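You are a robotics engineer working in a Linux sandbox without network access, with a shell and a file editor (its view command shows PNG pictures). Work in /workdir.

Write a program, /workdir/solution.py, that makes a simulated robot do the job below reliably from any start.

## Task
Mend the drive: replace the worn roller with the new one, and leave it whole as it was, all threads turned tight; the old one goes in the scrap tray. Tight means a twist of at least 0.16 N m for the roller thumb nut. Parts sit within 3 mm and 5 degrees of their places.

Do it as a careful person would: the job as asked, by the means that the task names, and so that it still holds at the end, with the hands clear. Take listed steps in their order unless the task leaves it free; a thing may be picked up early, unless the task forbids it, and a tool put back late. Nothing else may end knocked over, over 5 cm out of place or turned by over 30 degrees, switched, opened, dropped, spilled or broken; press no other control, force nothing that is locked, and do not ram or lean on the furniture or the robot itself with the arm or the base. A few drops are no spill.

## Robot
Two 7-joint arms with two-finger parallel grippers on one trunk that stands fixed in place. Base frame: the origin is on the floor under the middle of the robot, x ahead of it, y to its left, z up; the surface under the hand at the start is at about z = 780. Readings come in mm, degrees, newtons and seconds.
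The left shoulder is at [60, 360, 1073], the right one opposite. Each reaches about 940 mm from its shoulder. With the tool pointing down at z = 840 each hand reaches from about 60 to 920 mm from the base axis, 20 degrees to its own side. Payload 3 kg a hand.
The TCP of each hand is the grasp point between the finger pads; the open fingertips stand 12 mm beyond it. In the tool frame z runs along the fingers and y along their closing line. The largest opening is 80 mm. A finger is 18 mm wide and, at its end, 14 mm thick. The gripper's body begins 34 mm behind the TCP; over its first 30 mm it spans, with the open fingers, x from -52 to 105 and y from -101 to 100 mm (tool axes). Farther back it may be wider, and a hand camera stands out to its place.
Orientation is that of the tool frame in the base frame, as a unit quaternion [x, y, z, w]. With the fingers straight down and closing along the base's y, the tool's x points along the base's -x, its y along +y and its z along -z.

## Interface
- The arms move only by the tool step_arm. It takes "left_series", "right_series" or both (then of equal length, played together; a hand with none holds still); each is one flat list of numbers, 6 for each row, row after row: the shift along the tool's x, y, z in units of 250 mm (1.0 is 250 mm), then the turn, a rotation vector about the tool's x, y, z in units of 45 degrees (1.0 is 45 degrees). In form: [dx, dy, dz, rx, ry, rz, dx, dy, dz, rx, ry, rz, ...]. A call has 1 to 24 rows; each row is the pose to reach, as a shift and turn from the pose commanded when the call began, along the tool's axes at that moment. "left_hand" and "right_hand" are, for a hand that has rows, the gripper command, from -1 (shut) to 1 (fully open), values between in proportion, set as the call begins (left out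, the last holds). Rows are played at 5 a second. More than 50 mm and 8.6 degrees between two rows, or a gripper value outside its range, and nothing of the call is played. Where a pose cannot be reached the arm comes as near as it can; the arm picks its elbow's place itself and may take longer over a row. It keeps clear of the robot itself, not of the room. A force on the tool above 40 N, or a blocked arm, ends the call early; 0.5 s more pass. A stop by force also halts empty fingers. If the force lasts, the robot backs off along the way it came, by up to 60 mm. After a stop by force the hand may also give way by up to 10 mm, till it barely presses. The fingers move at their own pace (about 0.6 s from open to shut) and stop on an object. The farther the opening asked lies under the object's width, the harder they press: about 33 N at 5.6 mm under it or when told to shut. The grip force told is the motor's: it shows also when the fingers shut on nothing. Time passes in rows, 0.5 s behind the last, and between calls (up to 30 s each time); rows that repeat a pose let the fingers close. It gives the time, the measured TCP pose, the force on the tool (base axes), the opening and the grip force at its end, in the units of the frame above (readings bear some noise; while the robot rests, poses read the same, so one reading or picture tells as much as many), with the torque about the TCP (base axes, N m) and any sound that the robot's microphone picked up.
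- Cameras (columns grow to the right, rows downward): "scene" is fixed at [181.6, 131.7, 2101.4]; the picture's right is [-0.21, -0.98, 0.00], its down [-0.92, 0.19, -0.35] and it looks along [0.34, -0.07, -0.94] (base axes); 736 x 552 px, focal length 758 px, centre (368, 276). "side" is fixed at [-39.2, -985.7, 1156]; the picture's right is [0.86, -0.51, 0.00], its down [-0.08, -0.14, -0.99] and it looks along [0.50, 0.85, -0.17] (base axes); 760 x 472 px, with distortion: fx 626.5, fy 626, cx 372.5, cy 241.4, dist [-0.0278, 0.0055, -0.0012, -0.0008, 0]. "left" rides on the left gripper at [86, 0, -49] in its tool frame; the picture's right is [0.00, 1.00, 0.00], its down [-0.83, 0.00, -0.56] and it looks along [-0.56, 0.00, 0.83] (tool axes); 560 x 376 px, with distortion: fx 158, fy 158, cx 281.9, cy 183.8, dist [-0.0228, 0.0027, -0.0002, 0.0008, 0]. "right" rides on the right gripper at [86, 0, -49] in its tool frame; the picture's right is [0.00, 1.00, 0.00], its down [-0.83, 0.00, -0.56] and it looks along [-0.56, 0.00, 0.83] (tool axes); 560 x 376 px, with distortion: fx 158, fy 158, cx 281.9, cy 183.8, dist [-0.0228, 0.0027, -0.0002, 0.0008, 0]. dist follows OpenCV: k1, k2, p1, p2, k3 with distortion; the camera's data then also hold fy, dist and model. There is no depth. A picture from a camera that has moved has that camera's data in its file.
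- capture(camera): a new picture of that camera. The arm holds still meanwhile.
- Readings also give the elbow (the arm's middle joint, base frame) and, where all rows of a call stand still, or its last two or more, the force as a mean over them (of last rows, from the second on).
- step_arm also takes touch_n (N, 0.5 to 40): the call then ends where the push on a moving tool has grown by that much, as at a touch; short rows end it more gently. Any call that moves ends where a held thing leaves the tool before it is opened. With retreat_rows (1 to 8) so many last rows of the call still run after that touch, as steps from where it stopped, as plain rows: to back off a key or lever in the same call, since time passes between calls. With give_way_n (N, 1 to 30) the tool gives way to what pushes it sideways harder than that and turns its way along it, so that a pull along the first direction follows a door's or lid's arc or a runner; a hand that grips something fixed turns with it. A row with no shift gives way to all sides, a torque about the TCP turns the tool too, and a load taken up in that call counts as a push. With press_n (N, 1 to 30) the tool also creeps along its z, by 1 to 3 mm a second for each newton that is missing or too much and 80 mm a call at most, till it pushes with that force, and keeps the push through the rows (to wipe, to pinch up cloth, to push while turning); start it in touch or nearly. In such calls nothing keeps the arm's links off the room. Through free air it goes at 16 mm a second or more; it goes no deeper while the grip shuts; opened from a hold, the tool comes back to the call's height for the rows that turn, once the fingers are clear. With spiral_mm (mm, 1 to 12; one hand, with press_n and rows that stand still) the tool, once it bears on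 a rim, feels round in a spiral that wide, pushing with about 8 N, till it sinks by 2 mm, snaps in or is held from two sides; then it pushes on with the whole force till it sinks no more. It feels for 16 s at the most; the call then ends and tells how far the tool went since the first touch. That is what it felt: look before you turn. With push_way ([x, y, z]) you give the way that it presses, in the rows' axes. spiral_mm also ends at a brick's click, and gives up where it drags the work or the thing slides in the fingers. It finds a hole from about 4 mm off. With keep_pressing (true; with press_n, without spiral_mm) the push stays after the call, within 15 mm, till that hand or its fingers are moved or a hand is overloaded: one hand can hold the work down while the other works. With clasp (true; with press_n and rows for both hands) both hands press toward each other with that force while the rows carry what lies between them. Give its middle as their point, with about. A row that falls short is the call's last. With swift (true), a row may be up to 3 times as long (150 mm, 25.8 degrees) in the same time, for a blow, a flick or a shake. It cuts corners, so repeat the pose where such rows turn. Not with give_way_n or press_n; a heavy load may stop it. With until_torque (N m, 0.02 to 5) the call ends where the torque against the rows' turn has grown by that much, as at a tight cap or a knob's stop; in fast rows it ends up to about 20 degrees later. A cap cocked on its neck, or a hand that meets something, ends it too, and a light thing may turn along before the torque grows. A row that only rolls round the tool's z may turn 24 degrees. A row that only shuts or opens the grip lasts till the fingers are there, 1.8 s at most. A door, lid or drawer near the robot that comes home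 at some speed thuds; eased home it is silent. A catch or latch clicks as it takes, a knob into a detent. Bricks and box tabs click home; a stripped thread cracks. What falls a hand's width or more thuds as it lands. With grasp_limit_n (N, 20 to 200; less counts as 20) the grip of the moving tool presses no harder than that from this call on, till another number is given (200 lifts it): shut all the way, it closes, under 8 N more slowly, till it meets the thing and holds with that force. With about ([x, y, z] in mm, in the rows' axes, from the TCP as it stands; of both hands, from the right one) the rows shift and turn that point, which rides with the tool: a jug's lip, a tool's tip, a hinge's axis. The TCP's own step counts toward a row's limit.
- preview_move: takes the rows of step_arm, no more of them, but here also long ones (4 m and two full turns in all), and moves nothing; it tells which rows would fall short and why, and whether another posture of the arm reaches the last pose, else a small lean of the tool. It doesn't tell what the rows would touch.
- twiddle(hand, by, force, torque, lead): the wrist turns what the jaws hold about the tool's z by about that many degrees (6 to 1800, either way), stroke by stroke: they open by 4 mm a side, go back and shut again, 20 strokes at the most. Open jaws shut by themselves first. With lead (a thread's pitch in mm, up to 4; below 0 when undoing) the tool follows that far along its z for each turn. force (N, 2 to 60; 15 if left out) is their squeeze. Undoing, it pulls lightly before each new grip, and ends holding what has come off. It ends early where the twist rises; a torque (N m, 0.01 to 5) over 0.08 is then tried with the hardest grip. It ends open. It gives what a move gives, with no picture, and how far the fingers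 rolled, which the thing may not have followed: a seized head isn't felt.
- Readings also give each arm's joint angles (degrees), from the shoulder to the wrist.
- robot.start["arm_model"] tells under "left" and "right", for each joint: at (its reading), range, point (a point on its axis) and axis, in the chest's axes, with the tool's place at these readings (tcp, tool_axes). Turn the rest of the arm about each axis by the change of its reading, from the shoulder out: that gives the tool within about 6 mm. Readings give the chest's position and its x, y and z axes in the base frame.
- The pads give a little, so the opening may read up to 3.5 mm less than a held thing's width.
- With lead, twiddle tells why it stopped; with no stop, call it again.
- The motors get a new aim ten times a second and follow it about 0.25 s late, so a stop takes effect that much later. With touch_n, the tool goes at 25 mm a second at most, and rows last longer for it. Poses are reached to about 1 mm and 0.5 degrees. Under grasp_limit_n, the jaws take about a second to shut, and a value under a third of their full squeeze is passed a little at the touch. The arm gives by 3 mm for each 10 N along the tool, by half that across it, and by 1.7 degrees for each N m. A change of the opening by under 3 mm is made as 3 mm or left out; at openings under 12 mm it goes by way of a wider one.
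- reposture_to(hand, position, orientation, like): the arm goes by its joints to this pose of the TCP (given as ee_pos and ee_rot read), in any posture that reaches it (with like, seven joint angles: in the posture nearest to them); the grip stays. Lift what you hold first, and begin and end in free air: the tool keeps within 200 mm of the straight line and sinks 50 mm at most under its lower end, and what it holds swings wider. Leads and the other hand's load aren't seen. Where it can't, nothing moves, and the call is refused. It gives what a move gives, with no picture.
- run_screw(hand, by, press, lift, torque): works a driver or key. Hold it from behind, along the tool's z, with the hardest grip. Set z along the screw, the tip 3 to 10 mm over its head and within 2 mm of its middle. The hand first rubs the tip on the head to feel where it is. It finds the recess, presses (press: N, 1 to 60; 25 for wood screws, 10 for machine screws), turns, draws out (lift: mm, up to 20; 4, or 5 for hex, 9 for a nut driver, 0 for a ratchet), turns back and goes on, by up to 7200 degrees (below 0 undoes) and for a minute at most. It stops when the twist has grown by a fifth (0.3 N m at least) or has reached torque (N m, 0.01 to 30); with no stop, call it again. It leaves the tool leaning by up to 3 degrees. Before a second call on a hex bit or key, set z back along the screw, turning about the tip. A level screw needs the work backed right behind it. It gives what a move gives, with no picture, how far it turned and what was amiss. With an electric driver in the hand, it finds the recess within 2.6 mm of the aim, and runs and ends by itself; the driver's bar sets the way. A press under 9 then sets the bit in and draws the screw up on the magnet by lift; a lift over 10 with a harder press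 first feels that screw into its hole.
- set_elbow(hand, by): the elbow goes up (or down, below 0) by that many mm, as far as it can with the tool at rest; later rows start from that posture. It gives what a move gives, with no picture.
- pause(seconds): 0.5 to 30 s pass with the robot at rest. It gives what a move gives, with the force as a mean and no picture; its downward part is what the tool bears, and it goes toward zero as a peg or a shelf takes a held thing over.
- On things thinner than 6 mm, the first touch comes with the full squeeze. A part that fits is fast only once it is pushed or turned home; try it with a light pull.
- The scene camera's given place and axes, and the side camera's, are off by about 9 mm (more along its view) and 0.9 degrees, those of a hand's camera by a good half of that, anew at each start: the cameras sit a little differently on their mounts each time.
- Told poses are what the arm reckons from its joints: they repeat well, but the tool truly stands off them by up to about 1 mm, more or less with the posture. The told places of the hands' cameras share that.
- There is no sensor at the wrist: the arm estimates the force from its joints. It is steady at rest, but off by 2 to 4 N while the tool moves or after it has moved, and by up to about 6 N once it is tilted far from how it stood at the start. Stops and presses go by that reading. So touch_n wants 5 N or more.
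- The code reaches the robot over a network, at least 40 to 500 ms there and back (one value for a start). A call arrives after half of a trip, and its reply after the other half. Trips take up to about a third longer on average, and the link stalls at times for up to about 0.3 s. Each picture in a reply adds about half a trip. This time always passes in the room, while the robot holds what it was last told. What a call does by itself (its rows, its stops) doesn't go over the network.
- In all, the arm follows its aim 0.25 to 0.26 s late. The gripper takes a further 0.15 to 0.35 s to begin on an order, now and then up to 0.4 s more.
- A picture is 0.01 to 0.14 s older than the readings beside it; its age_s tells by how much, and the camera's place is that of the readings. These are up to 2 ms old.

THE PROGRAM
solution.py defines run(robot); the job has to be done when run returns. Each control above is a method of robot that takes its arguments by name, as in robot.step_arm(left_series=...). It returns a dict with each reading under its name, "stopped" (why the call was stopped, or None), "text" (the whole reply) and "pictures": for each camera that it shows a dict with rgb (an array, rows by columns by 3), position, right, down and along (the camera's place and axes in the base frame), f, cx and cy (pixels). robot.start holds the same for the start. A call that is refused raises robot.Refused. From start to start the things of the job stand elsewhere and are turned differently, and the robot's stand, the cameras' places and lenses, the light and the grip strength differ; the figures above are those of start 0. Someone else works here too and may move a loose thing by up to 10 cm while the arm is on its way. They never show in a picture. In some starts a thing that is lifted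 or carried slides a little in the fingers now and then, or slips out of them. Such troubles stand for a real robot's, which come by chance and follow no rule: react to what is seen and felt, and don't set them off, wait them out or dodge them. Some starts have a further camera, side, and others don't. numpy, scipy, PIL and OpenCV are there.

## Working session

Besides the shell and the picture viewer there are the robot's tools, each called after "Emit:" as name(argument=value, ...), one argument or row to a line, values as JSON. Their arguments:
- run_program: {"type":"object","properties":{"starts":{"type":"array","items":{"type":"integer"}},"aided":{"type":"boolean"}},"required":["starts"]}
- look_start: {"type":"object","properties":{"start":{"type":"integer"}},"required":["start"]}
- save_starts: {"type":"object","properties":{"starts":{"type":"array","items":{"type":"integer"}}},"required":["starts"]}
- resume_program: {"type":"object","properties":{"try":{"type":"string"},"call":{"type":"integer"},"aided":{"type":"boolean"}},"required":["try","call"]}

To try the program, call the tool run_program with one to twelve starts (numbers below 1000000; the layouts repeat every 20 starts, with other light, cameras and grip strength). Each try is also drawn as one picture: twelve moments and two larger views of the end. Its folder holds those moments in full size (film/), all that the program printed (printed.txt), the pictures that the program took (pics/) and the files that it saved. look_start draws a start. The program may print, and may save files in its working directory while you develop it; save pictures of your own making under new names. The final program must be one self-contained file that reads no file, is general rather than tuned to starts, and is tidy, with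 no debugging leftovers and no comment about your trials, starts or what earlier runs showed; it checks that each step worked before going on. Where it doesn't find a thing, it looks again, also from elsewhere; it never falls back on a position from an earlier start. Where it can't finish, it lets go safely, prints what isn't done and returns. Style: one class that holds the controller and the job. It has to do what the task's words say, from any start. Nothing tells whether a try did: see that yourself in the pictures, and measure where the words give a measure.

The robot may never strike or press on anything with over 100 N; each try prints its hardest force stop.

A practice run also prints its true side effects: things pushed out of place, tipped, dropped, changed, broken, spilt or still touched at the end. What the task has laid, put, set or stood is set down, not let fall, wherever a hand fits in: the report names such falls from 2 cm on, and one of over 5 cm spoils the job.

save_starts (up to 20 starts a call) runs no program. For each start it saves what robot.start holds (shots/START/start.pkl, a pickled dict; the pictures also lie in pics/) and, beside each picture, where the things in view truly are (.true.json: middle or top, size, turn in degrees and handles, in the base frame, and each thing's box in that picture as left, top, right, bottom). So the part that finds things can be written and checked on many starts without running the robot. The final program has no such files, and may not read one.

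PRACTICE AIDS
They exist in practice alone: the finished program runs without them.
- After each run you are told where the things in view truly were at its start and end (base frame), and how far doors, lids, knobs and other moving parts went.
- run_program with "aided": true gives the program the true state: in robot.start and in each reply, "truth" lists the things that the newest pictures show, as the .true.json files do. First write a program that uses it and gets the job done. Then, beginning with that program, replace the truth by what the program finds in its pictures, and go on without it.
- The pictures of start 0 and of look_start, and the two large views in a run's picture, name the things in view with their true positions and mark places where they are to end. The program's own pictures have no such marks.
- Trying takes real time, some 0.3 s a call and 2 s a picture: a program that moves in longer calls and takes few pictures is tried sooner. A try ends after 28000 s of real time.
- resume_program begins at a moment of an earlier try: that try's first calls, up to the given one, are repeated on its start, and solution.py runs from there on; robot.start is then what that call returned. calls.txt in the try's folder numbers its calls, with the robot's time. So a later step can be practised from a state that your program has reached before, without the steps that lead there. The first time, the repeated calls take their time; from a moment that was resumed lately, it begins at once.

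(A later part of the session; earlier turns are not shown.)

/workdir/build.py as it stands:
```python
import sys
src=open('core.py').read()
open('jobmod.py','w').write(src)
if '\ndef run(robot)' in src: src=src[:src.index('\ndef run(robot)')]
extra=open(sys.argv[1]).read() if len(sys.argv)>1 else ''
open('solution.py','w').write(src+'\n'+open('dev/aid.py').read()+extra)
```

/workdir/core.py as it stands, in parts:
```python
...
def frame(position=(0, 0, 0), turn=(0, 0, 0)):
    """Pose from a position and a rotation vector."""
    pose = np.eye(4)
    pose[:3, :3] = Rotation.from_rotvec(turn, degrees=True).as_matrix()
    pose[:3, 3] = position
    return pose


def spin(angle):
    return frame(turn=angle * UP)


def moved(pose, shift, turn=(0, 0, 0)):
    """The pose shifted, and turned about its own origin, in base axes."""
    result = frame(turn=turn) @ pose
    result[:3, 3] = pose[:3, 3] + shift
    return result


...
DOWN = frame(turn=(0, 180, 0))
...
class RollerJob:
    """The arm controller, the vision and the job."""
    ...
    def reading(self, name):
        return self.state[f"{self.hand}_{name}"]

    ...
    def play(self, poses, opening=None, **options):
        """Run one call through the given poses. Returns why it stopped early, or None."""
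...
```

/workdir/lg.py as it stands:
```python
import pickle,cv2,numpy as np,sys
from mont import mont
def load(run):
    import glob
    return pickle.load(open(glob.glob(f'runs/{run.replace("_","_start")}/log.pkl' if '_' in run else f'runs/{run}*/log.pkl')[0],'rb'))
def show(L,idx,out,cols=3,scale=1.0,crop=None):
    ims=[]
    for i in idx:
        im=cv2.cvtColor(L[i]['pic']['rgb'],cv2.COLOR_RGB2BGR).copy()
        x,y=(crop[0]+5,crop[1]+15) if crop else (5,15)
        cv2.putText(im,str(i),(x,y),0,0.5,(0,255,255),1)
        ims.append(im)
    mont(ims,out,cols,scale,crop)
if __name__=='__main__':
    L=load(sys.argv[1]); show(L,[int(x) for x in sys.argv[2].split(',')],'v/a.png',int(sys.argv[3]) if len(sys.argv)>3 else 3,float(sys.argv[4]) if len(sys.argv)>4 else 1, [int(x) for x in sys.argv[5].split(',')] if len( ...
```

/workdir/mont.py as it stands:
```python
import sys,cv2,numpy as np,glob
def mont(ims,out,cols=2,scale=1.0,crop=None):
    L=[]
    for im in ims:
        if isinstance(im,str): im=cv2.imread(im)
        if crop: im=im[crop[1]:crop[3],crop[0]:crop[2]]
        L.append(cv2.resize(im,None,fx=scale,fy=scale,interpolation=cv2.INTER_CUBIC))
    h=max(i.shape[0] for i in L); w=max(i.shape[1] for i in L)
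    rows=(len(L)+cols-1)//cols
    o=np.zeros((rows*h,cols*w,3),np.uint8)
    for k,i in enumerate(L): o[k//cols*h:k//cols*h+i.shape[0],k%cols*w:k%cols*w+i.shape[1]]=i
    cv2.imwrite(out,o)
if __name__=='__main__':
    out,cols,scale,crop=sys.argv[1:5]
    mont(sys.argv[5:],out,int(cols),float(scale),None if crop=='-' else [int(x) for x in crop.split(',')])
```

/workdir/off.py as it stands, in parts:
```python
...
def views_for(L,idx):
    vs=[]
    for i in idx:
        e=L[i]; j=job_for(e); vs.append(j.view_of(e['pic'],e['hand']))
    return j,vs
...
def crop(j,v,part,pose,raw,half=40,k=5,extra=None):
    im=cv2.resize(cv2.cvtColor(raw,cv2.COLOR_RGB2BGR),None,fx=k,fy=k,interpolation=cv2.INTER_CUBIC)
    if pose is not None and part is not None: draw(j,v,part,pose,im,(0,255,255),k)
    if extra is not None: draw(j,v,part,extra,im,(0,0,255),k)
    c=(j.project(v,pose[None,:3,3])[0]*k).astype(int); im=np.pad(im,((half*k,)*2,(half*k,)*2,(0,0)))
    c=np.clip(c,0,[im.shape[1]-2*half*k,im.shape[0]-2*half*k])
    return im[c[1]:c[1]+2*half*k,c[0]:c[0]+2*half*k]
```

```bash
cd /workdir && for s in 29 30 42; do echo == $s; awk '$1>440 || /STOP/' runs/016_start$s/notes.txt | grep -vE " (plan|hover|stud) " | cut -c1-175 | sed 's/ | tcp/ @/' | head -48; done
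```

```text
== 29
 447 #49 l seen scrap tray [740.6 184.2 792.8] h0.0 t0.0 q0.88 | true [740 185 793] -90.0 0 @ [810.3, 185.0, 902.4] w79.9
 451 #51 l seen worn roller [740.2 183.2 791.3] h-0.0 t0.0 q0.68 | true [740 184 791] -85.0 0 @ [810.5, 183.8, 902.7] w79.9
 463 #53 r seen thumb nut [ 761.2 -259.   788.8] h0.0 t0.0 q0.82 | true [ 761 -259  788] -91.0 0 @ [831.2, -258.9, 902.2] w79.7
 472 #55 r held thumb nut [ 761.5 -259.1  788.6] h0.0 t0.0 q0.76 | true [ 761 -259  789] -91.0 0 @ [761.3, -259.1, 795.2] w30.8
 489 #55 l handover @ [751.4, 5.8, 1005.4] w30.9
 500 #55 l FLIPPED [41.4, 53.1, -28.5, 51.5, 22.7, 79.7, 19.4] @ [750.8, 6.4, 1005.3] w30.9
 524 #58 r seen thumb nut [ 670.1 -136.3  788.8] h20.0 t0.0 q0.68 | true [811 220 996] 22.0 176 @ [740.2, -135.9, 902.8] w79.8
 528 #60 r seen new roller [ 768.8 -193.6  787.2] h0.0 t0.0 q0.86 | true [ 769 -193  787] -35.0 0 @ [833.4, -194.1, 903.1] w79.8
 538 #62 r held new roller [ 770.  -194.6  787.2] h0.0 t0.0 q0.70 | true [ 769 -193  787] -35.0 0 @ [769.9, -194.5, 795.0] w38.9
 557 #62 l handover @ [751.3, 7.9, 1005.0] w39.1
 569 #62 l FLIPPED [163.8, -77.6, -91.4, 64.8, -67.0, 80.8, 48.5] @ [751.8, 8.9, 1004.5] w39.1
 586 #65 l seen new roller [775.5  15.2 843.2] h14.3 t7.3 q0.61 | true [ 769 -193  787] -35.0 0 @ [780.7, 96.2, 915.0] w79.9
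 591 #67 l seen new roller [775.6  15.2 843.1] h14.2 t4.6 q0.61 | true [ 769 -193  787] -35.0 0 @ [780.8, 96.1, 914.2] w79.9
 595 #69 l again new roller [776.1  14.5 842.4] h14.3 t6.0 q0.62 | true [ 769 -193  787] -35.0 0 @ [779.8, 94.2, 914.4] w79.9
 605 #71 r seen keeper [ 828.8 -271.7  784.5] h0.1 t0.0 q0.87 | true [ 828 -271  784] -90.0 0 @ [846.8, -277.7, 902.2] w79.9
 615 #73 r held keeper [ 828.9 -271.2  784.7] h-0.1 t0.0 q0.87 | true [ 828 -271  784] -90.0 0 @ [828.9, -271.6, 792.9] w29.3
 636 #73 l handover @ [750.5, 12.7, 1005.5] w0.0
 647 #73 r FLIPPED [-123.4, -70.2, 103.5, 51.6, 66.7, 92.2, 6.9] @ [752.4, -17.6, 1003.3] w29.3
 666 #76 r seen keeper [ 780.  -197.1  784.5] h-0.0 t0.0 q0.91 | true [ 828 -271  784] -90.0 0 @ [834.9, -200.1, 902.0] w79.9
 680 #78 l seen new roller [772.9  15.  847.4] h14.2 t0.0 q0.19 | true [ 769 -193  787] -35.0 0 @ [784.3, 41.3, 902.4] w79.9
 693 #80 r far new roller [792.  -60.3 780. ] h-0.0 t0.0 q0.00 | true [ 769 -193  787] -35.0 0 @ [788.3, -87.6, 1018.1] w79.9
 698 #82 r far new roller [781.4 -22.9 855.6] h-0.0 t0.0 q0.26 | true [ 769 -193  787] -35.0 0 @ [835.8, -303.6, 1020.1] w79.9
 704 #84 r seen new roller [791.3   7.8 843.8] h0.0 t0.0 q0.11 | true [ 769 -193  787] -35.0 0 @ [787.9, -50.3, 902.6] w79.9
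 704 #84 r far new roller [786.9   5.7 833.5] h-0.0 t0.0 q0.26 | true [ 769 -193  787] -35.0 0 @ [787.9, -50.3, 902.6] w79.9
 718 #86 l seen new roller [827.   -0.4 789.5] h7.7 t63.0 q0.25 | true [ 769 -193  787] -35.0 0 @ [782.1, 37.9, 901.2] w79.9
 734 #88 r seen new roller [825.8   1.3 788.9] h12.2 t55.6 q0.03 | true [ 769 -193  787] -35.0 0 @ [786.8, -47.2, 899.6] w79.9
 747 #90 l far new roller [774.8  15.9 845.4] h-0.0 t0.0 q0.41 | true [ 769 -193  787] -35.0 0 @ [823.6, 210.9, 1018.4] w79.9
 751 #92 l seen new roller [771.1  18.8 848.1] h9.0 t35.6 q0.31 | true [ 769 -193  787] -35.0 0 @ [784.4, 42.5, 901.7] w79.9
 758 #94 l again new roller [769.7  19.3 849.9] h8.2 t33.4 q0.26 | true [ 769 -193  787] -35.0 0 @ [770.7, 19.1, 902.5] w79.9
 758 #94 l far new roller [765.4  35.3 864.9] h0.0 t0.0 q0.29 | true [ 769 -193  787] -35.0 0 @ [770.7, 19.1, 902.5] w79.9
 764 #96 l seen new roller [771.8  18.7 848.4] h-2.7 t25.7 q0.39 | true [ 769 -193  787] -35.0 0 @ [789.9, 54.4, 901.9] w79.9
 770 #98 l again new roller [768.9  19.7 851.4] h-3.3 t26.0 q0.31 | true [ 769 -193  787] -35.0 0 @ [771.7, 18.8, 902.1] w79.9
 792 #102 l seen new roller [758.5 -22.9 832.9] h15.1 t23.9 q0.35 | true [ 769 -193  787] -35.0 0 @ [784.8, 42.7, 903.3] w79.9
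 806 #104 r seen new roller [755.2 -12.2 841.6] h-9.4 t36.1 q0.40 | true [ 769 -193  787] -35.0 0 @ [784.2, -42.6, 899.6] w79.9
 813 #106 r again new roller [756.5 -12.6 840.1] h-9.9 t33.1 q0.26 | true [ 769 -193  787] -35.0 0 @ [755.4, -12.7, 901.8] w79.9
 818 #108 r far new roller [743.4 -15.6 836.7] h-0.0 t19.0 q0.12 | true [ 769 -193  787] -35.0 0 @ [788.1, -87.0, 1020.4] w79.9
 818 #108 r far new roller [791.3 -59.8 779.4] h-0.0 t26.8 q0.00 | true [ 769 -193  787] -35.0 0 @ [788.1, -87.0, 1020.4] w79.9
 823 #110 r far new roller [764.3  -3.9 833.5] h0.0 t0.0 q0.18 | true [ 769 -193  787] -35.0 0 @ [835.9, -304.2, 1020.6] w79.9
 823 #110 r far new roller [777.7 -35.1 856. ] h-0.0 t0.0 q0.15 | true [ 769 -193  787] -35.0 0 @ [835.9, -304.2, 1020.6] w79.9
 833 #112 l far new roller [762.9 -28.2 836.7] h-0.0 t0.0 q0.20 | true [ 769 -193  787] -35.0 0 @ [823.6, 211.4, 1018.4] w79.9
 833 #112 l far new roller [771.8 -68.5 793.5] h0.0 t0.0 q0.19 | true [ 769 -193  787] -35.0 0 @ [823.6, 211.4, 1018.4] w79.9
 837 #114 l seen new roller [764.1 -21.1 829.5] h-0.0 t6.2 q0.34 | true [ 769 -193  787] -35.0 0 @ [785.1, 43.6, 902.6] w79.9
 851 #116 r seen new roller [764.5 -10.7 834.5] h11.2 t29.5 q0.39 | true [ 769 -193  787] -35.0 0 @ [784.4, -42.7, 902.8] w79.9
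 858 #118 r again new roller [763.8 -10.6 836. ] h11.4 t30.2 q0.23 | true [ 769 -193  787] -35.0 0 @ [764.4, -10.6, 902.6] w79.9
 864 #120 r seen new roller [761.3 -20.3 850.7] h-87.6 t84.3 q0.53 | true [ 769 -193  787] -35.0 0 @ [779.8, -30.6, 902.4] w79.9
 872 #122 r again new roller [762.  -19.5 849.4] h-122.8 t86.9 q0.48 | true [ 769 -193  787] -35.0 0 @ [761.3, -20.5, 902.5] w79.9
 890 #126 r seen new roller [762.5 -18.7 847.6] h80.2 t88.8 q0.69 | true [ 769 -193  787] -35.0 0 @ [784.1, -40.8, 902.2] w79.7
 898 #128 r again new roller [762.2 -18.9 848.3] h-134.9 t89.8 q0.53 | true [ 769 -193  787] -35.0 0 @ [762.6, -18.3, 901.8] w79.7
== 30
 449 #44 l held worn roller [551.3 100.1 837.9] h-0.1 t0.0 q0.48 | true [551 100 837] -90.0 0 @ [551.3, 100.4, 845.5] w39.5
 456 #45 l tray scrap tray [538.7 284.9 793.3] h-0.2 t0.0 q0.56 | true [540 285 793] -90.0 0 @ [541.0, 285.1, 847.5] w39.5
 468 #47 l seen scrap tray [540.3 285.  793.1] h0.1 t0.0 q0.86 | true [540 285 793] -90.0 0 @ [609.9, 285.1, 902.7] w79.5
 473 #49 l seen worn roller [540.9 285.3 791.4] h0.0 t0.0 q0.66 | true [540 285 791] -89.0 0 @ [611.7, 285.2, 902.5] w79.5
 486 #51 r seen thumb nut [560.4 -90.3 789.3] h0.0 t0.0 q0.90 | true [561 -90 788] -97.0 0 @ [630.2, -90.3, 902.3] w80.0
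 497 #53 r held thumb nut [560.3 -90.4 789.2] h0.0 t0.0 q0.53 | true [560 -90 789] -97.0 0 @ [560.4, -90.5, 795.0] w31.2
 514 #53 l handover @ [550.6, 6.3, 1005.6] w31.2
 527 #53 l FLIPPED [53.4, 14.2, -18.7, 110.8, 5.6, 55.9, 32.0] @ [550.6, 5.6, 1005.7] w31.2
 554 #56 r seen thumb nut [548.6 -80.3 789.3] h-0.0 t0.0 q0.77 | true [612 320 994] 46.0 177 @ [619.2, -80.8, 901.9] w80.0
 560 #58 r seen new roller [490.1 -44.4 787.5] h0.0 t0.0 q0.86 | true [490 -44 787] 36.0 0 @ [560.0, -39.3, 902.3] w80.0
 570 #60 r held new roller [490.7 -44.3 787.4] h0.0 t0.0 q0.73 | true [490 -44 787] 36.0 0 @ [490.4, -44.2, 795.5] w39.3
 590 #60 l handover @ [551.3, 8.2, 1005.5] w39.6
 602 #60 l FLIPPED [164.0, -23.1, -123.3, 110.1, -22.5, 59.1, 50.7] @ [551.2, 8.3, 1004.9] w39.4
 626 #63 r seen new roller [604.1 -39.8 787.4] h0.0 t0.0 q0.86 | true [490 -44 787] 36.0 0 @ [685.8, -53.0, 902.7] w80.0
 633 #65 r seen keeper [ 553.  -189.6  784.6] h-0.1 t0.0 q0.89 | true [ 553 -190  784] -90.0 0 @ [622.4, -189.8, 902.1] w80.0
 644 #67 r held keeper [ 553.5 -189.7  784.4] h-0.2 t0.0 q0.94 | true [ 553 -190  784] -90.0 0 @ [553.7, -189.6, 793.2] w29.3
   STOP t=648 right [553.3, -190.3, 1006.2] 0.0 stopped in row 4 (right hand): the held thing left the tool; the commanded pose is now the measured one
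 650 #67 r FLIPPED [-93.8, -0.2, 112.8, 128.6, 0.2, 51.3, 19.3] @ [553.8, -190.1, 1006.0] w0.0
 657 #69 r seen keeper [ 561.8 -188.6  784.6] h-13.6 t0.0 q0.92 | true [ 553 -190  784] -90.0 0 @ [623.0, -189.6, 902.2] w80.0
 663 #71 r seen new roller [603.9 -39.7 787.5] h0.0 t0.0 q0.86 | true [490 -44 787] 36.0 0 @ [674.1, -40.5, 902.1] w80.0
 674 #73 r held new roller [604.  -39.4 787.4] h0.0 t0.0 q0.68 | true [490 -44 787] 36.0 0 @ [603.7, -40.2, 795.0] w39.5
   STOP t=678 right [595.6, -17.0, 898.6] 6.4 stopped in row 9 (right hand): the held thing left the tool; the commanded pose is now the measured one
 686 #75 r seen new roller [597.8 -22.1 787.5] h0.0 t0.0 q0.87 | true [490 -44 787] 36.0 0 @ [666.7, -17.2, 902.2] w80.0
 699 #77 r held new roller [597.8 -21.4 787.3] h0.0 t0.0 q0.66 | true [490 -44 787] 36.0 0 @ [597.9, -21.5, 796.7] w38.9
   STOP t=701 right [598.2, -22.4, 869.9] 0.0 stopped in row 4 (right hand): the held thing left the tool; the commanded pose is now the measured one
 711 #79 r seen new roller [600.3 -22.6 787.6] h0.0 t0.0 q0.86 | true [490 -44 787] 36.0 0 @ [667.2, -23.4, 901.7] w80.0
 724 #81 r held new roller [600.5 -21.8 787.5] h0.0 t0.0 q0.67 | true [490 -44 787] 36.0 0 @ [600.7, -22.5, 797.2] w38.9
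 737 #82 r in hand new roller [551.4  99.8 837.5] h-99.7 t0.3 q0.67 | true [490 -44 787] 36.0 0 @ [550.6, 99.7, 847.1] w38.9
 748 #84 r seen new roller [550.3  99.8 837.5] h0.0 t0.0 q0.69 | true [490 -44 787] 36.0 0 @ [621.4, 99.7, 902.3] w79.9
 755 #86 r seen spacer [533.  -16.  784.6] h-0.0 t0.0 q0.89 | true [597 -46 784] -10.0 0 @ [666.8, -46.4, 903.0] w79.9
 760 #88 r seen spacer [532.8 -16.2 784.6] h-0.0 t0.0 q0.91 | true [597 -46 784] -10.0 0 @ [603.1, -16.5, 902.5] w79.9
 771 #90 r held spacer [532.8 -16.  784.4] h-0.0 t0.0 q0.86 | true [597 -46 784] -10.0 0 @ [533.2, -16.3, 794.5] w22.7
 782 #91 r in hand spacer [551.6 100.  848.9] h-70.1 t0.4 q0.75 | true [597 -46 784] -10.0 0 @ [551.4, 99.7, 858.4] w22.7
 791 #93 r seen spacer [551.  100.2 848.7] h-70.1 t0.0 q0.63 | true [597 -46 784] -10.0 0 @ [621.1, 99.9, 902.1] w79.9
 797 #95 r seen keeper [ 561.8 -188.9  784.7] h-13.7 t0.0 q0.92 | true [ 553 -190  784] -90.0 0 @ [632.2, -188.7, 902.0] w79.9
 808 #97 r held keeper [ 562.2 -188.4  784.6] h-13.7 t0.0 q0.93 | true [ 553 -190  784] -90.0 0 @ [562.3, -188.3, 793.4] w29.3
 820 #98 r in hand keeper [550.7  99.  856.7] h0.1 t0.4 q0.83 | true [ 553 -190  784] -90.0 0 @ [550.9, 99.5, 865.6] w29.3
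 828 #100 r seen keeper [550.6  99.  856.8] h-0.5 t0.0 q0.83 | true [ 553 -190  784] -90.0 0 @ [550.7, 169.4, 902.6] w80.0
 836 #102 r seen thumb nut [548.7 -80.5 789.1] h0.0 t0.0 q0.75 | true [612 320 994] 46.0 177 @ [619.2, -80.4, 902.3] w80.0
 848 #104 r held thumb nut [548.8 -80.1 788.9] h0.0 t0.0 q0.76 | true [549 -80 789] 46.0 180 @ [549.3, -80.2, 795.4] w31.0
 871 #104 l handover @ [551.1, 6.9, 1005.0] w31.4
 909 #107 r seen thumb nut [ 573.7 -106.2  789.2] h0.0 t0.0 q0.86 | true [ 574 -106  788] -122.0 0 @ [637.0, -75.4, 903.0] w79.8
 914 #109 r seen thumb nut [ 573.6 -106.2  789.2] h0.0 t0.0 q0.88 | true [ 574 -106  788] -122.0 0 @ [644.0, -106.2, 903.4] w79.8
 924 #111 r held thumb nut [ 573.6 -106.   789.2] h0.0 t0.0 q0.61 | true [ 574 -106  789] -122.0 0 @ [574.0, -106.3, 795.4] w30.8
 935 #112 r in hand thumb nut [550.7 100.2 877.5] h0.3 t0.5 q0.73 | true [551 100 876] -122.0 0 @ [551.2, 100.0, 883.3] w30.8
 989 #112 r twiddle @ [551.3, 99.9, 880.4] w48.0 ['fingers rolled: 720.0', 'strokes: 6']
1046 #113 r twiddle @ [551.1, 99.9, 878.8] w48.0 ['fingers rolled: 720.0', 'strokes: 6']
1113 #114 r twiddle @ [551.2, 100.3, 876.1] w47.5 ['fingers rolled: 678.0', 'strokes: 7', 'stopped: the twist at the wrist rose to the torque asked for']
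== 42
 462 #38 r seen spacer [ 585.3 -249.3  784.7] h-0.0 t0.0 q0.80 | true [ 585 -250  784] -10.0 0 @ [656.0, -248.8, 902.7] w80.0
 469 #40 r seen scrap tray [590.4  85.3 793.5] h0.1 t0.0 q0.75 | true [590  85 793] -90.0 0 @ [659.3, 83.3, 902.7] w80.0
 476 #42 r seen worn roller [600.9 -99.5 837.8] h0.0 t0.0 q0.48 | true [ 601 -100  837] -90.0 0 @ [671.1, -99.7, 902.5] w80.0
 488 #44 r held worn roller [ 601.6 -100.   837.9] h0.0 t0.0 q0.38 | true [ 601 -100  837] -90.0 0 @ [600.7, -99.7, 846.1] w39.6
 495 #45 r tray scrap tray [588.4  84.9 793.4] h-0.4 t0.0 q0.46 | true [590  85 793] -90.0 0 @ [590.3, 85.6, 847.0] w39.6
 510 #47 r seen scrap tray [590.2  85.6 793.3] h0.1 t0.0 q0.77 | true [590  85 793] -90.0 0 @ [660.1, 84.7, 902.5] w80.0
 516 #49 r seen worn roller [590.1  86.  791.6] h0.0 t0.0 q0.53 | true [590  86 791] -90.0 0 @ [661.1, 86.4, 902.9] w80.0
 524 #51 r seen thumb nut [ 611.1 -290.5  789. ] h0.0 t0.0 q0.87 | true [ 611 -291  788] -91.0 0 @ [681.4, -290.9, 902.0] w80.0
 537 #53 r held thumb nut [ 611.3 -290.7  788.8] h0.0 t0.0 q0.79 | true [ 611 -291  789] -91.0 0 @ [611.0, -290.4, 795.2] w30.6
 560 #53 l handover @ [601.0, 6.7, 1005.3] w30.8
 573 #53 l FLIPPED [65.4, 24.8, -37.0, 100.3, 16.7, 60.6, 22.7] @ [601.5, 7.5, 1004.8] w30.8
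 603 #56 r seen thumb nut [ 531.5 -259.7  789.1] h20.2 t0.0 q0.64 | true [ 531 -260  788] 93.0 180 @ [602.0, -260.3, 902.7] w79.8
 609 #58 r seen new roller [ 655.4 -231.5  787.4] h0.0 t0.0 q0.85 | true [ 655 -232  787] -54.0 0 @ [725.3, -231.3, 903.0] w79.8
 622 #60 r held new roller [ 655.9 -231.   787.5] h0.0 t0.0 q0.66 | true [ 656 -232  787] -54.0 0 @ [655.7, -231.4, 795.7] w38.9
 643 #60 l handover @ [601.4, 8.4, 1005.0] w39.1
 656 #60 l FLIPPED [-5.4, 26.8, 44.4, 100.5, -21.6, 61.3, 46.3] @ [601.6, 8.5, 1004.7] w39.1
 684 #63 r seen new roller [699.   34.8 787.7] h0.0 t0.0 q0.82 | true [699  34 787] -34.0 180 @ [751.8, 23.7, 902.5] w79.8
 693 #65 r seen keeper [ 611.1 -389.1  785.1] h-0.1 t0.0 q0.82 | true [ 611 -390  784] -90.0 0 @ [681.7, -389.0, 902.9] w79.8
 706 #67 r held keeper [ 611.4 -389.1  785.2] h-0.2 t0.0 q0.94 | true [ 611 -390  784] -90.0 0 @ [611.1, -389.6, 794.1] w29.2
 727 #67 l handover @ [602.2, 12.1, 1004.9] w0.0
 740 #67 r FLIPPED [-92.7, -40.5, 112.5, 98.6, 39.9, 69.0, 9.1] @ [601.6, -8.8, 1006.3] w29.2
 765 #70 r seen keeper [ 620.9 -335.2  785.2] h0.5 t0.0 q0.84 | true [ 620 -336  784] -90.0 0 @ [692.7, -335.8, 902.1] w80.0
 774 #72 r seen new roller [698.8  34.6 787.7] h0.0 t0.0 q0.82 | true [699  34 787] -34.0 180 @ [750.8, 25.6, 902.6] w80.0
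 787 #74 r held new roller [698.8  34.5 787.9] h0.0 t0.0 q0.62 | true [699  34 787] -34.0 180 @ [699.0, 34.3, 795.8] w38.9
   STOP t=790 right [698.7, 34.0, 864.7] 0.0 stopped in row 3 (right hand): the held thing left the tool; the commanded pose is now the measured one
 801 #76 r seen new roller [698.3  34.8 787.8] h0.0 t0.0 q0.81 | true [699  34 787] -34.0 180 @ [751.4, 24.8, 902.4] w80.0
 814 #78 r held new roller [697.9  32.8 787.6] h0.0 t0.0 q0.57 | true [698  34 788] -32.0 180 @ [697.8, 34.3, 796.7] w39.3
 827 #79 r in hand new roller [601.3 -99.5 864.9] h80.0 t1.1 q0.64 | true [ 599 -100  865] 48.0 179 @ [600.0, -99.5, 873.7] w39.3
   STOP t=832 right [602.3, -99.3, 845.7] 39.3 stopped in row 3 (right hand): it sank and bears again, or is held from two sides; the commanded pose is now t
 832 #79 r spiral @ [602.3, -99.3, 845.7] w39.3 ['the right tool went since the first touch: [2.0, 0.2, -27.3]', 'stopped in row 3 (right hand): it sank and bears again, o
 833 #80 r in hand new roller [603.5 -99.3 837.3] h80.0 t0.2 q0.60 | true [ 601 -100  837] 49.0 180 @ [602.3, -99.3, 845.7] w39.3
 844 #82 r seen new roller [601.8 -99.4 837.6] h0.0 t0.0 q0.66 | true [ 601 -100  837] 49.0 180 @ [673.3, -100.0, 902.7] w80.0
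 851 #84 r seen spacer [ 585.4 -249.1  784.8] h-0.0 t0.0 q0.82 | true [ 585 -250  784] -10.0 0 @ [655.8, -249.5, 902.2] w80.0
 863 #86 r held spacer [ 585.3 -249.1  784.8] h-0.0 t0.0 q0.83 | true [ 585 -250  784] -10.0 0 @ [585.2, -249.2, 793.5] w22.8
 874 #87 r in hand spacer [601.8 -99.5 849.1] h-70.0 t0.2 q0.56 | true [ 602 -100  848] -80.0 0 @ [601.6, -99.4, 857.6] w22.8
 884 #89 r seen spacer [601.6 -99.5 848.9] h-70.0 t0.0 q0.59 | true [ 602 -100  848] -80.0 0 @ [671.3, -99.5, 902.7] w79.8
 892 #91 r seen keeper [ 621.  -335.3  785. ] h0.3 t0.0 q0.82 | true [ 620 -336  784] -90.0 0 @ [690.9, -335.2, 902.9] w79.8
 904 #93 r held keeper [ 621.4 -335.4  785.3] h0.2 t0.0 q0.93 | true [ 621 -336  784] -90.0 0 @ [621.3, -335.4, 794.0] w29.2
 915 #94 r in hand keeper [600.8 -99.8 857.1] h-0.0 t0.3 q0.74 | true [ 600 -100  856] -90.0 0 @ [600.5, -99.7, 868.6] w29.0
 924 #96 r seen keeper [ 600.7 -100.   857.1] h0.2 t0.0 q0.75 | true [ 601 -101  856] -90.0 0 @ [600.6, -29.7, 903.1] w79.8
 934 #98 r seen thumb nut [ 531.4 -259.7  789.3] h20.2 t0.0 q0.64 | true [ 531 -260  788] 93.0 180 @ [601.7, -260.0, 902.0] w79.8
 945 #100 r held thumb nut [ 531.4 -260.   789.3] h20.2 t0.0 q0.77 | true [ 531 -260  789] 93.0 180 @ [531.8, -259.6, 795.8] w30.4
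 969 #100 l handover @ [601.6, 7.1, 1005.3] w31.1
   STOP t=990 left [549.2, -246.6, 817.8] 0.0 stopped in row 4 (left hand): the held thing left the tool; the commanded pose is now the measured one
1008 #103 r seen thumb nut [ 594.7 -214.9  784.9] h9.2 t0.0 q0.53 | true [ 595 -215  788] 21.0 180 @ [619.1, -246.2, 902.8] w80.0
1016 #105 r seen thumb nut [ 638.5 -166.8  831.1] h-0.0 t6.0 q0.20 | true [ 595 -215  788] 21.0 180 @ [664.9, -214.4, 902.8] w80.0
1023 #107 r far thumb nut [ 836.2 -442.2  807.1] h-0.3 t27.8 q0.42 | true [ 595 -215  788] 21.0 180 @ [710.7, -159.5, 1020.7] w80.0
1023 #107 r far thumb nut [589.6  84.  796.4] h0.0 t22.7 q0.42 | true [ 595 -215  788] 21.0 180 @ [710.7, -159.5, 1020.7] w80.0
```

```bash
cd /workdir && python - <<'E'
from off import *
import glob
from mont import mont
ims=[]
for run,idx in (('016_42',[55,56,97,98,102,103]),('016_30',[55,56,101,102]),('016_29',[57,58])):
    L=lg.load(run)
    for i in idx:
        j,vs=views_for(L,[i]); n=[n for n in L[i+(0 if L[i]['notes'] else 1)]['notes']][0]
        ims.append(crop(j,vs[0],None,n[2],L[i]['pic']['rgb'],26,4))
mont(ims,'v/a.png',6,1)
m=L[0]['state']
import pickle
s=pickle.load(open('shots/0/start.pkl','rb'))
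for h in ('left','right'): print(h,[j['range'] for j in s['arm_model'][h]['joints']] if 'joints' in s['arm_model'][h] else s['arm_model'][h])
for h in ('left','right'):
    A=[]
    for d in sorted(glob.glob('runs/01[345]*')):
        L=pickle.load(open(d+'/log.pkl','rb')); a=np.array([e['state'][h+'_joint angles'] for e in L]); A.append([a.min(0),a.max(0)])
    A=np.array(A); print(h,A[:,0].min(0),A[:,1].max(0)); print(np.round(A[:,:,0]).astype(int).tolist())
E
```

```text
left {'at': [12.22, 4.34, 5.62, 107.52, -0.39, 68.18, 18.08], 'range': [[-164.0, 164.0], [-99.0, 99.0], [-164.0, 164.0], [6.0, 174.0], [-164.0, 164.0], [-33.0, 179.0], [-209.0, 119.0]], 'point': [[60.0, 360.0, 0.0], [60.0, 360.0, 0.0], [83.4, 354.9, 315.1], [161.7, 329.7, 308.9], [530.1, 210.7, 242.6], [530.1, 210.7, 242.6], [613.7, 183.4, 135.5]], 'axis': [[0.0, 0.0, -1.0], [0.2117, 0.9773, 0.0], [-0.074, 0.016, -0.9971], [0.3062, 0.9519, -0.0074], [-0.8828, 0.2868, 0.3721], [0.3086, 0.9512, -0.0012], [0.0008, 0.001, 1.0]], 'slides': [False, False, False, False, False, False, False], 'tcp': [613.6, 183.3, 35.5], 'tool_axes': [[-1.0, -0.0018, 0.0008], [-0.0018, 1.0, -0.001], [-0.0008, -0.001, -1.0]]}
right {'at': [5.61, 2.01, 4.48, 111.67, -0.19, 66.33, 10.14], 'range': [[-164.0, 164.0], [-99.0, 99.0], [-164.0, 164.0], [6.0, 174.0], [-164.0, 164.0], [-33.0, 179.0], [-209.0, 119.0]], 'point': [[60.0, -360.0, 0.0], [60.0, -360.0, 0.0], [71.0, -358.9, 315.8], [152.2, -344.5, 312.9], [531.0, -276.8, 234.3], [531.0, -276.8, 234.3], [617.6, -261.3, 127.3]], 'axis': [[0.0, 0.0, 1.0], [-0.0977, 0.9952, 0.0], [0.0349, 0.0034, 0.9994], [-0.1752, 0.9845, 0.0027], [0.9015, 0.1615, -0.4015], [-0.1765, 0.9843, -0.0003], [0.0, -0.0003, -1.0]], 'slides': [False, False, False, False, False, False, False], 'tcp': [617.6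, -261.4, 27.3], 'tool_axes': [[-1.0, -0.0004, 0.0], [-0.0004, 1.0, -0.0003], [0.0, -0.0003, -1.0]]}
left [-10.8 -32.3 -25.5  47.9 -21.6  15.9 -64.8] [ 49.5  60.9  29.9 149.9   8.9  80.9 110. ]
[[0, 37], [-2, 40], [-1, 33], [-11, 26], [-3, 39], [-4, 37], [-2, 36], [-4, 34], [-1, 36], [-6, 33], [-4, 31], [2, 42], [0, 37], [1, 43], [-4, 31], [-6, 31], [-5, 33], [11, 50], [-5, 31], [-2, 38], [-3, 37], [-6, 30], [2, 34]]
right [ -57.1  -37.9  -21.    45.4  -54.8   21.3 -144.7] [ 50.2  69.3  51.6 149.9  26.4  88.  110.7]
[[-9, 31], [-17, 38], [0, 36], [-5, 48], [-13, 34], [-20, 33], [-10, 33], [-12, 29], [-4, 28], [-6, 37], [-57, 31], [-22, 35], [-12, 31], [-17, 38], [-10, 31], [-6, 34], [-9, 28], [-30, 37], [2, 37], [-13, 36], [-13, 50], [-1, 44], [-10, 28]]
```

View /workdir/v/a.png

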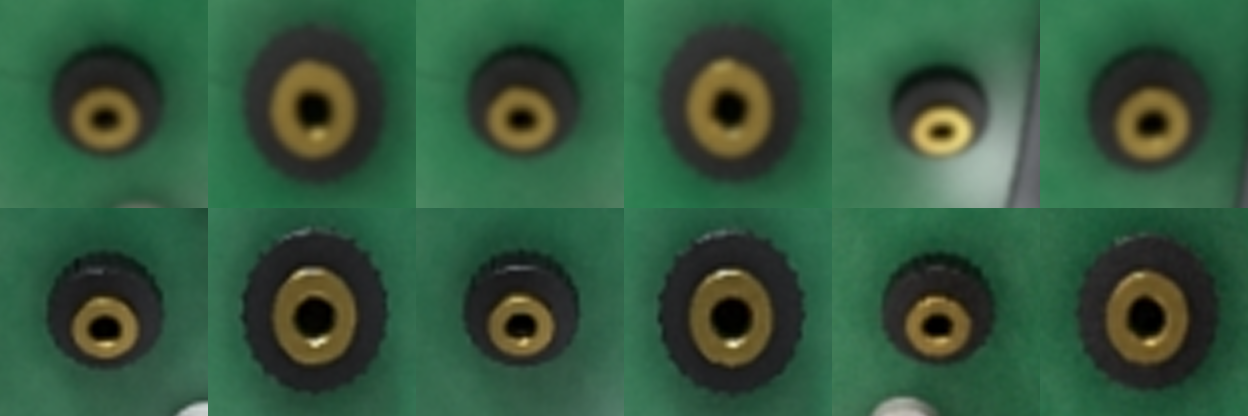

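```bash
cd /workdir && cat > dev/short.py <<'E'

def run(robot):
    j = RollerJob(robot)
    a = j.aim['right']
    def show(tag): print(tag, j.reading('ee_pos'), j.reading('joint angles'), j.state['stopped'], '|', [l[:260] for l in j.state['text'].split('\n') if not l.startswith(('left_', 'right_', 'chest', 'time_s'))])
    j.play([moved(a, (40*k, 0, 0)) for k in range(1, 12)]); show('out')
    j.play([j.aim['right']]*3); show('hold')
    j.play([moved(a, (40*k, 0, 0)) for k in range(10, -1, -1)]); show('back')
    print(a[:3, 3])
    g = frame((600, -50, 1005), (88, 0, 0)) @ spin(90) @ DOWN
    for goal in (g, frame((430, -450, 1070)) @ DOWN):
        j.state = robot.reposture_to(hand='right', position=goal[:3, 3].tolist(), orientation=Rotation.from_matrix(goal[:3, :3]).as_quat().tolist(), like=robot.start['right_joint angles']); show('rep %.0f' % j.state['time_s'])
E
python build.py dev/short.py
```

```text
(no output)
```

Emit:
run_program(
  starts=[0],
  aided=true,
)

```text
start 0: the program ran to its end; ended at 17 s after 5 calls; force stops 0; side effects: none; picture: runs/017_start0/film.png
truly, at the start (base frame, mm): new roller middle [616.0, -185.0, 787.0], turned 161.0 degrees; roller spacer middle [601.0, -50.0, 848.0], turned -90.0 degrees; roller keeper middle [601.0, -50.0, 856.0], turned -90.0 degrees; roller thumb nut middle [601.0, -50.0, 869.0], turned -90.0 degrees; worn roller middle [601.0, -50.0, 837.0], turned -90.0 degrees; scrap tray top [590.0, 135.0, 784.0], turned -90.0 degrees; scrap tray middle [590.0, 135.0, 793.0], turned -90.0 degrees; insulating tape middle [774.0, 183.0, 789.0], turned -111.0 degrees; cross screwdriver middle [580.0, 335.0, 795.0], turned -77.0 degrees; hook-up wire middle [828.0, -263.0,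 781.0]; pliers middle [809.0, 371.0, 788.0], turned -108.0 degrees; drive leaflet middle [976.0, 141.0, 913.0], turned -92.0 degrees; bit case middle [880.0, -445.0, 794.0], turned -85.0 degrees
truly, at the end (base frame, mm): new roller middle [616.0, -185.0, 787.0], turned 161.0 degrees; roller spacer middle [601.0, -50.0, 848.0], turned -90.0 degrees; roller keeper middle [601.0, -50.0, 856.0], turned -90.0 degrees; roller thumb nut middle [601.0, -50.0, 869.0], turned -90.0 degrees; worn roller middle [601.0, -50.0, 837.0], turned -90.0 degrees; scrap tray top [590.0, 135.0, 784.0], turned -90.0 degrees; scrap tray middle [590.0, 135.0, 793.0], turned -90.0 degrees; insulating tape middle [774.0, 183.0, 789.0], turned -111.0 degrees; cross screwdriver middle [580.0, 335.0, 795.0], turned -77.0 degrees; pliers middle [809.0, 371.0, 788.0], turned -108.0 degrees; drive leaflet middle [976.0, 141.0, 913.0], turned -92.0 degrees
truly, parts that move: circuit breaker lever turns from 0 (shut) to 50 (open) degrees: -0 at the start, -0 to -0 on the way, -0 at the end
out [822.0, -261.1, 1100.3] [6.5, 55.0, 2.9, 29.3, -2.4, 95.6, 7.9] None | ['right hand out of reach, approached as far as the arm can: row 6 (row 6: the arm is stretched; short by 36.0 mm and 0.0 degrees)', "right joints allow a turn about the tool's z of: [110.0, -220.0]"]
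hold [821.9, -261.4, 1100.0] [6.5, 55.0, 2.9, 29.3, -2.4, 95.7, 7.9] None | ["right joints allow a turn about the tool's z of: [110.0, -220.0]"]
back [382.5, -262.0, 1099.4] [9.4, -40.0, 6.6, 150.9, 4.5, 69.0, 12.8] None | ["right joints allow a turn about the tool's z of: [160.0, -280.0]"]
[ 617.6 -261.5 1100.2]
rep 13 [600.0, -50.2, 1004.8] [-57.3, 87.0, 83.7, 126.0, 10.9, 22.1, -104.0] None | []
rep 17 [430.0, -450.1, 1070.0] [-29.6, -30.4, 14.9, 147.9, 8.4, 62.0, -20.7] None | []
```

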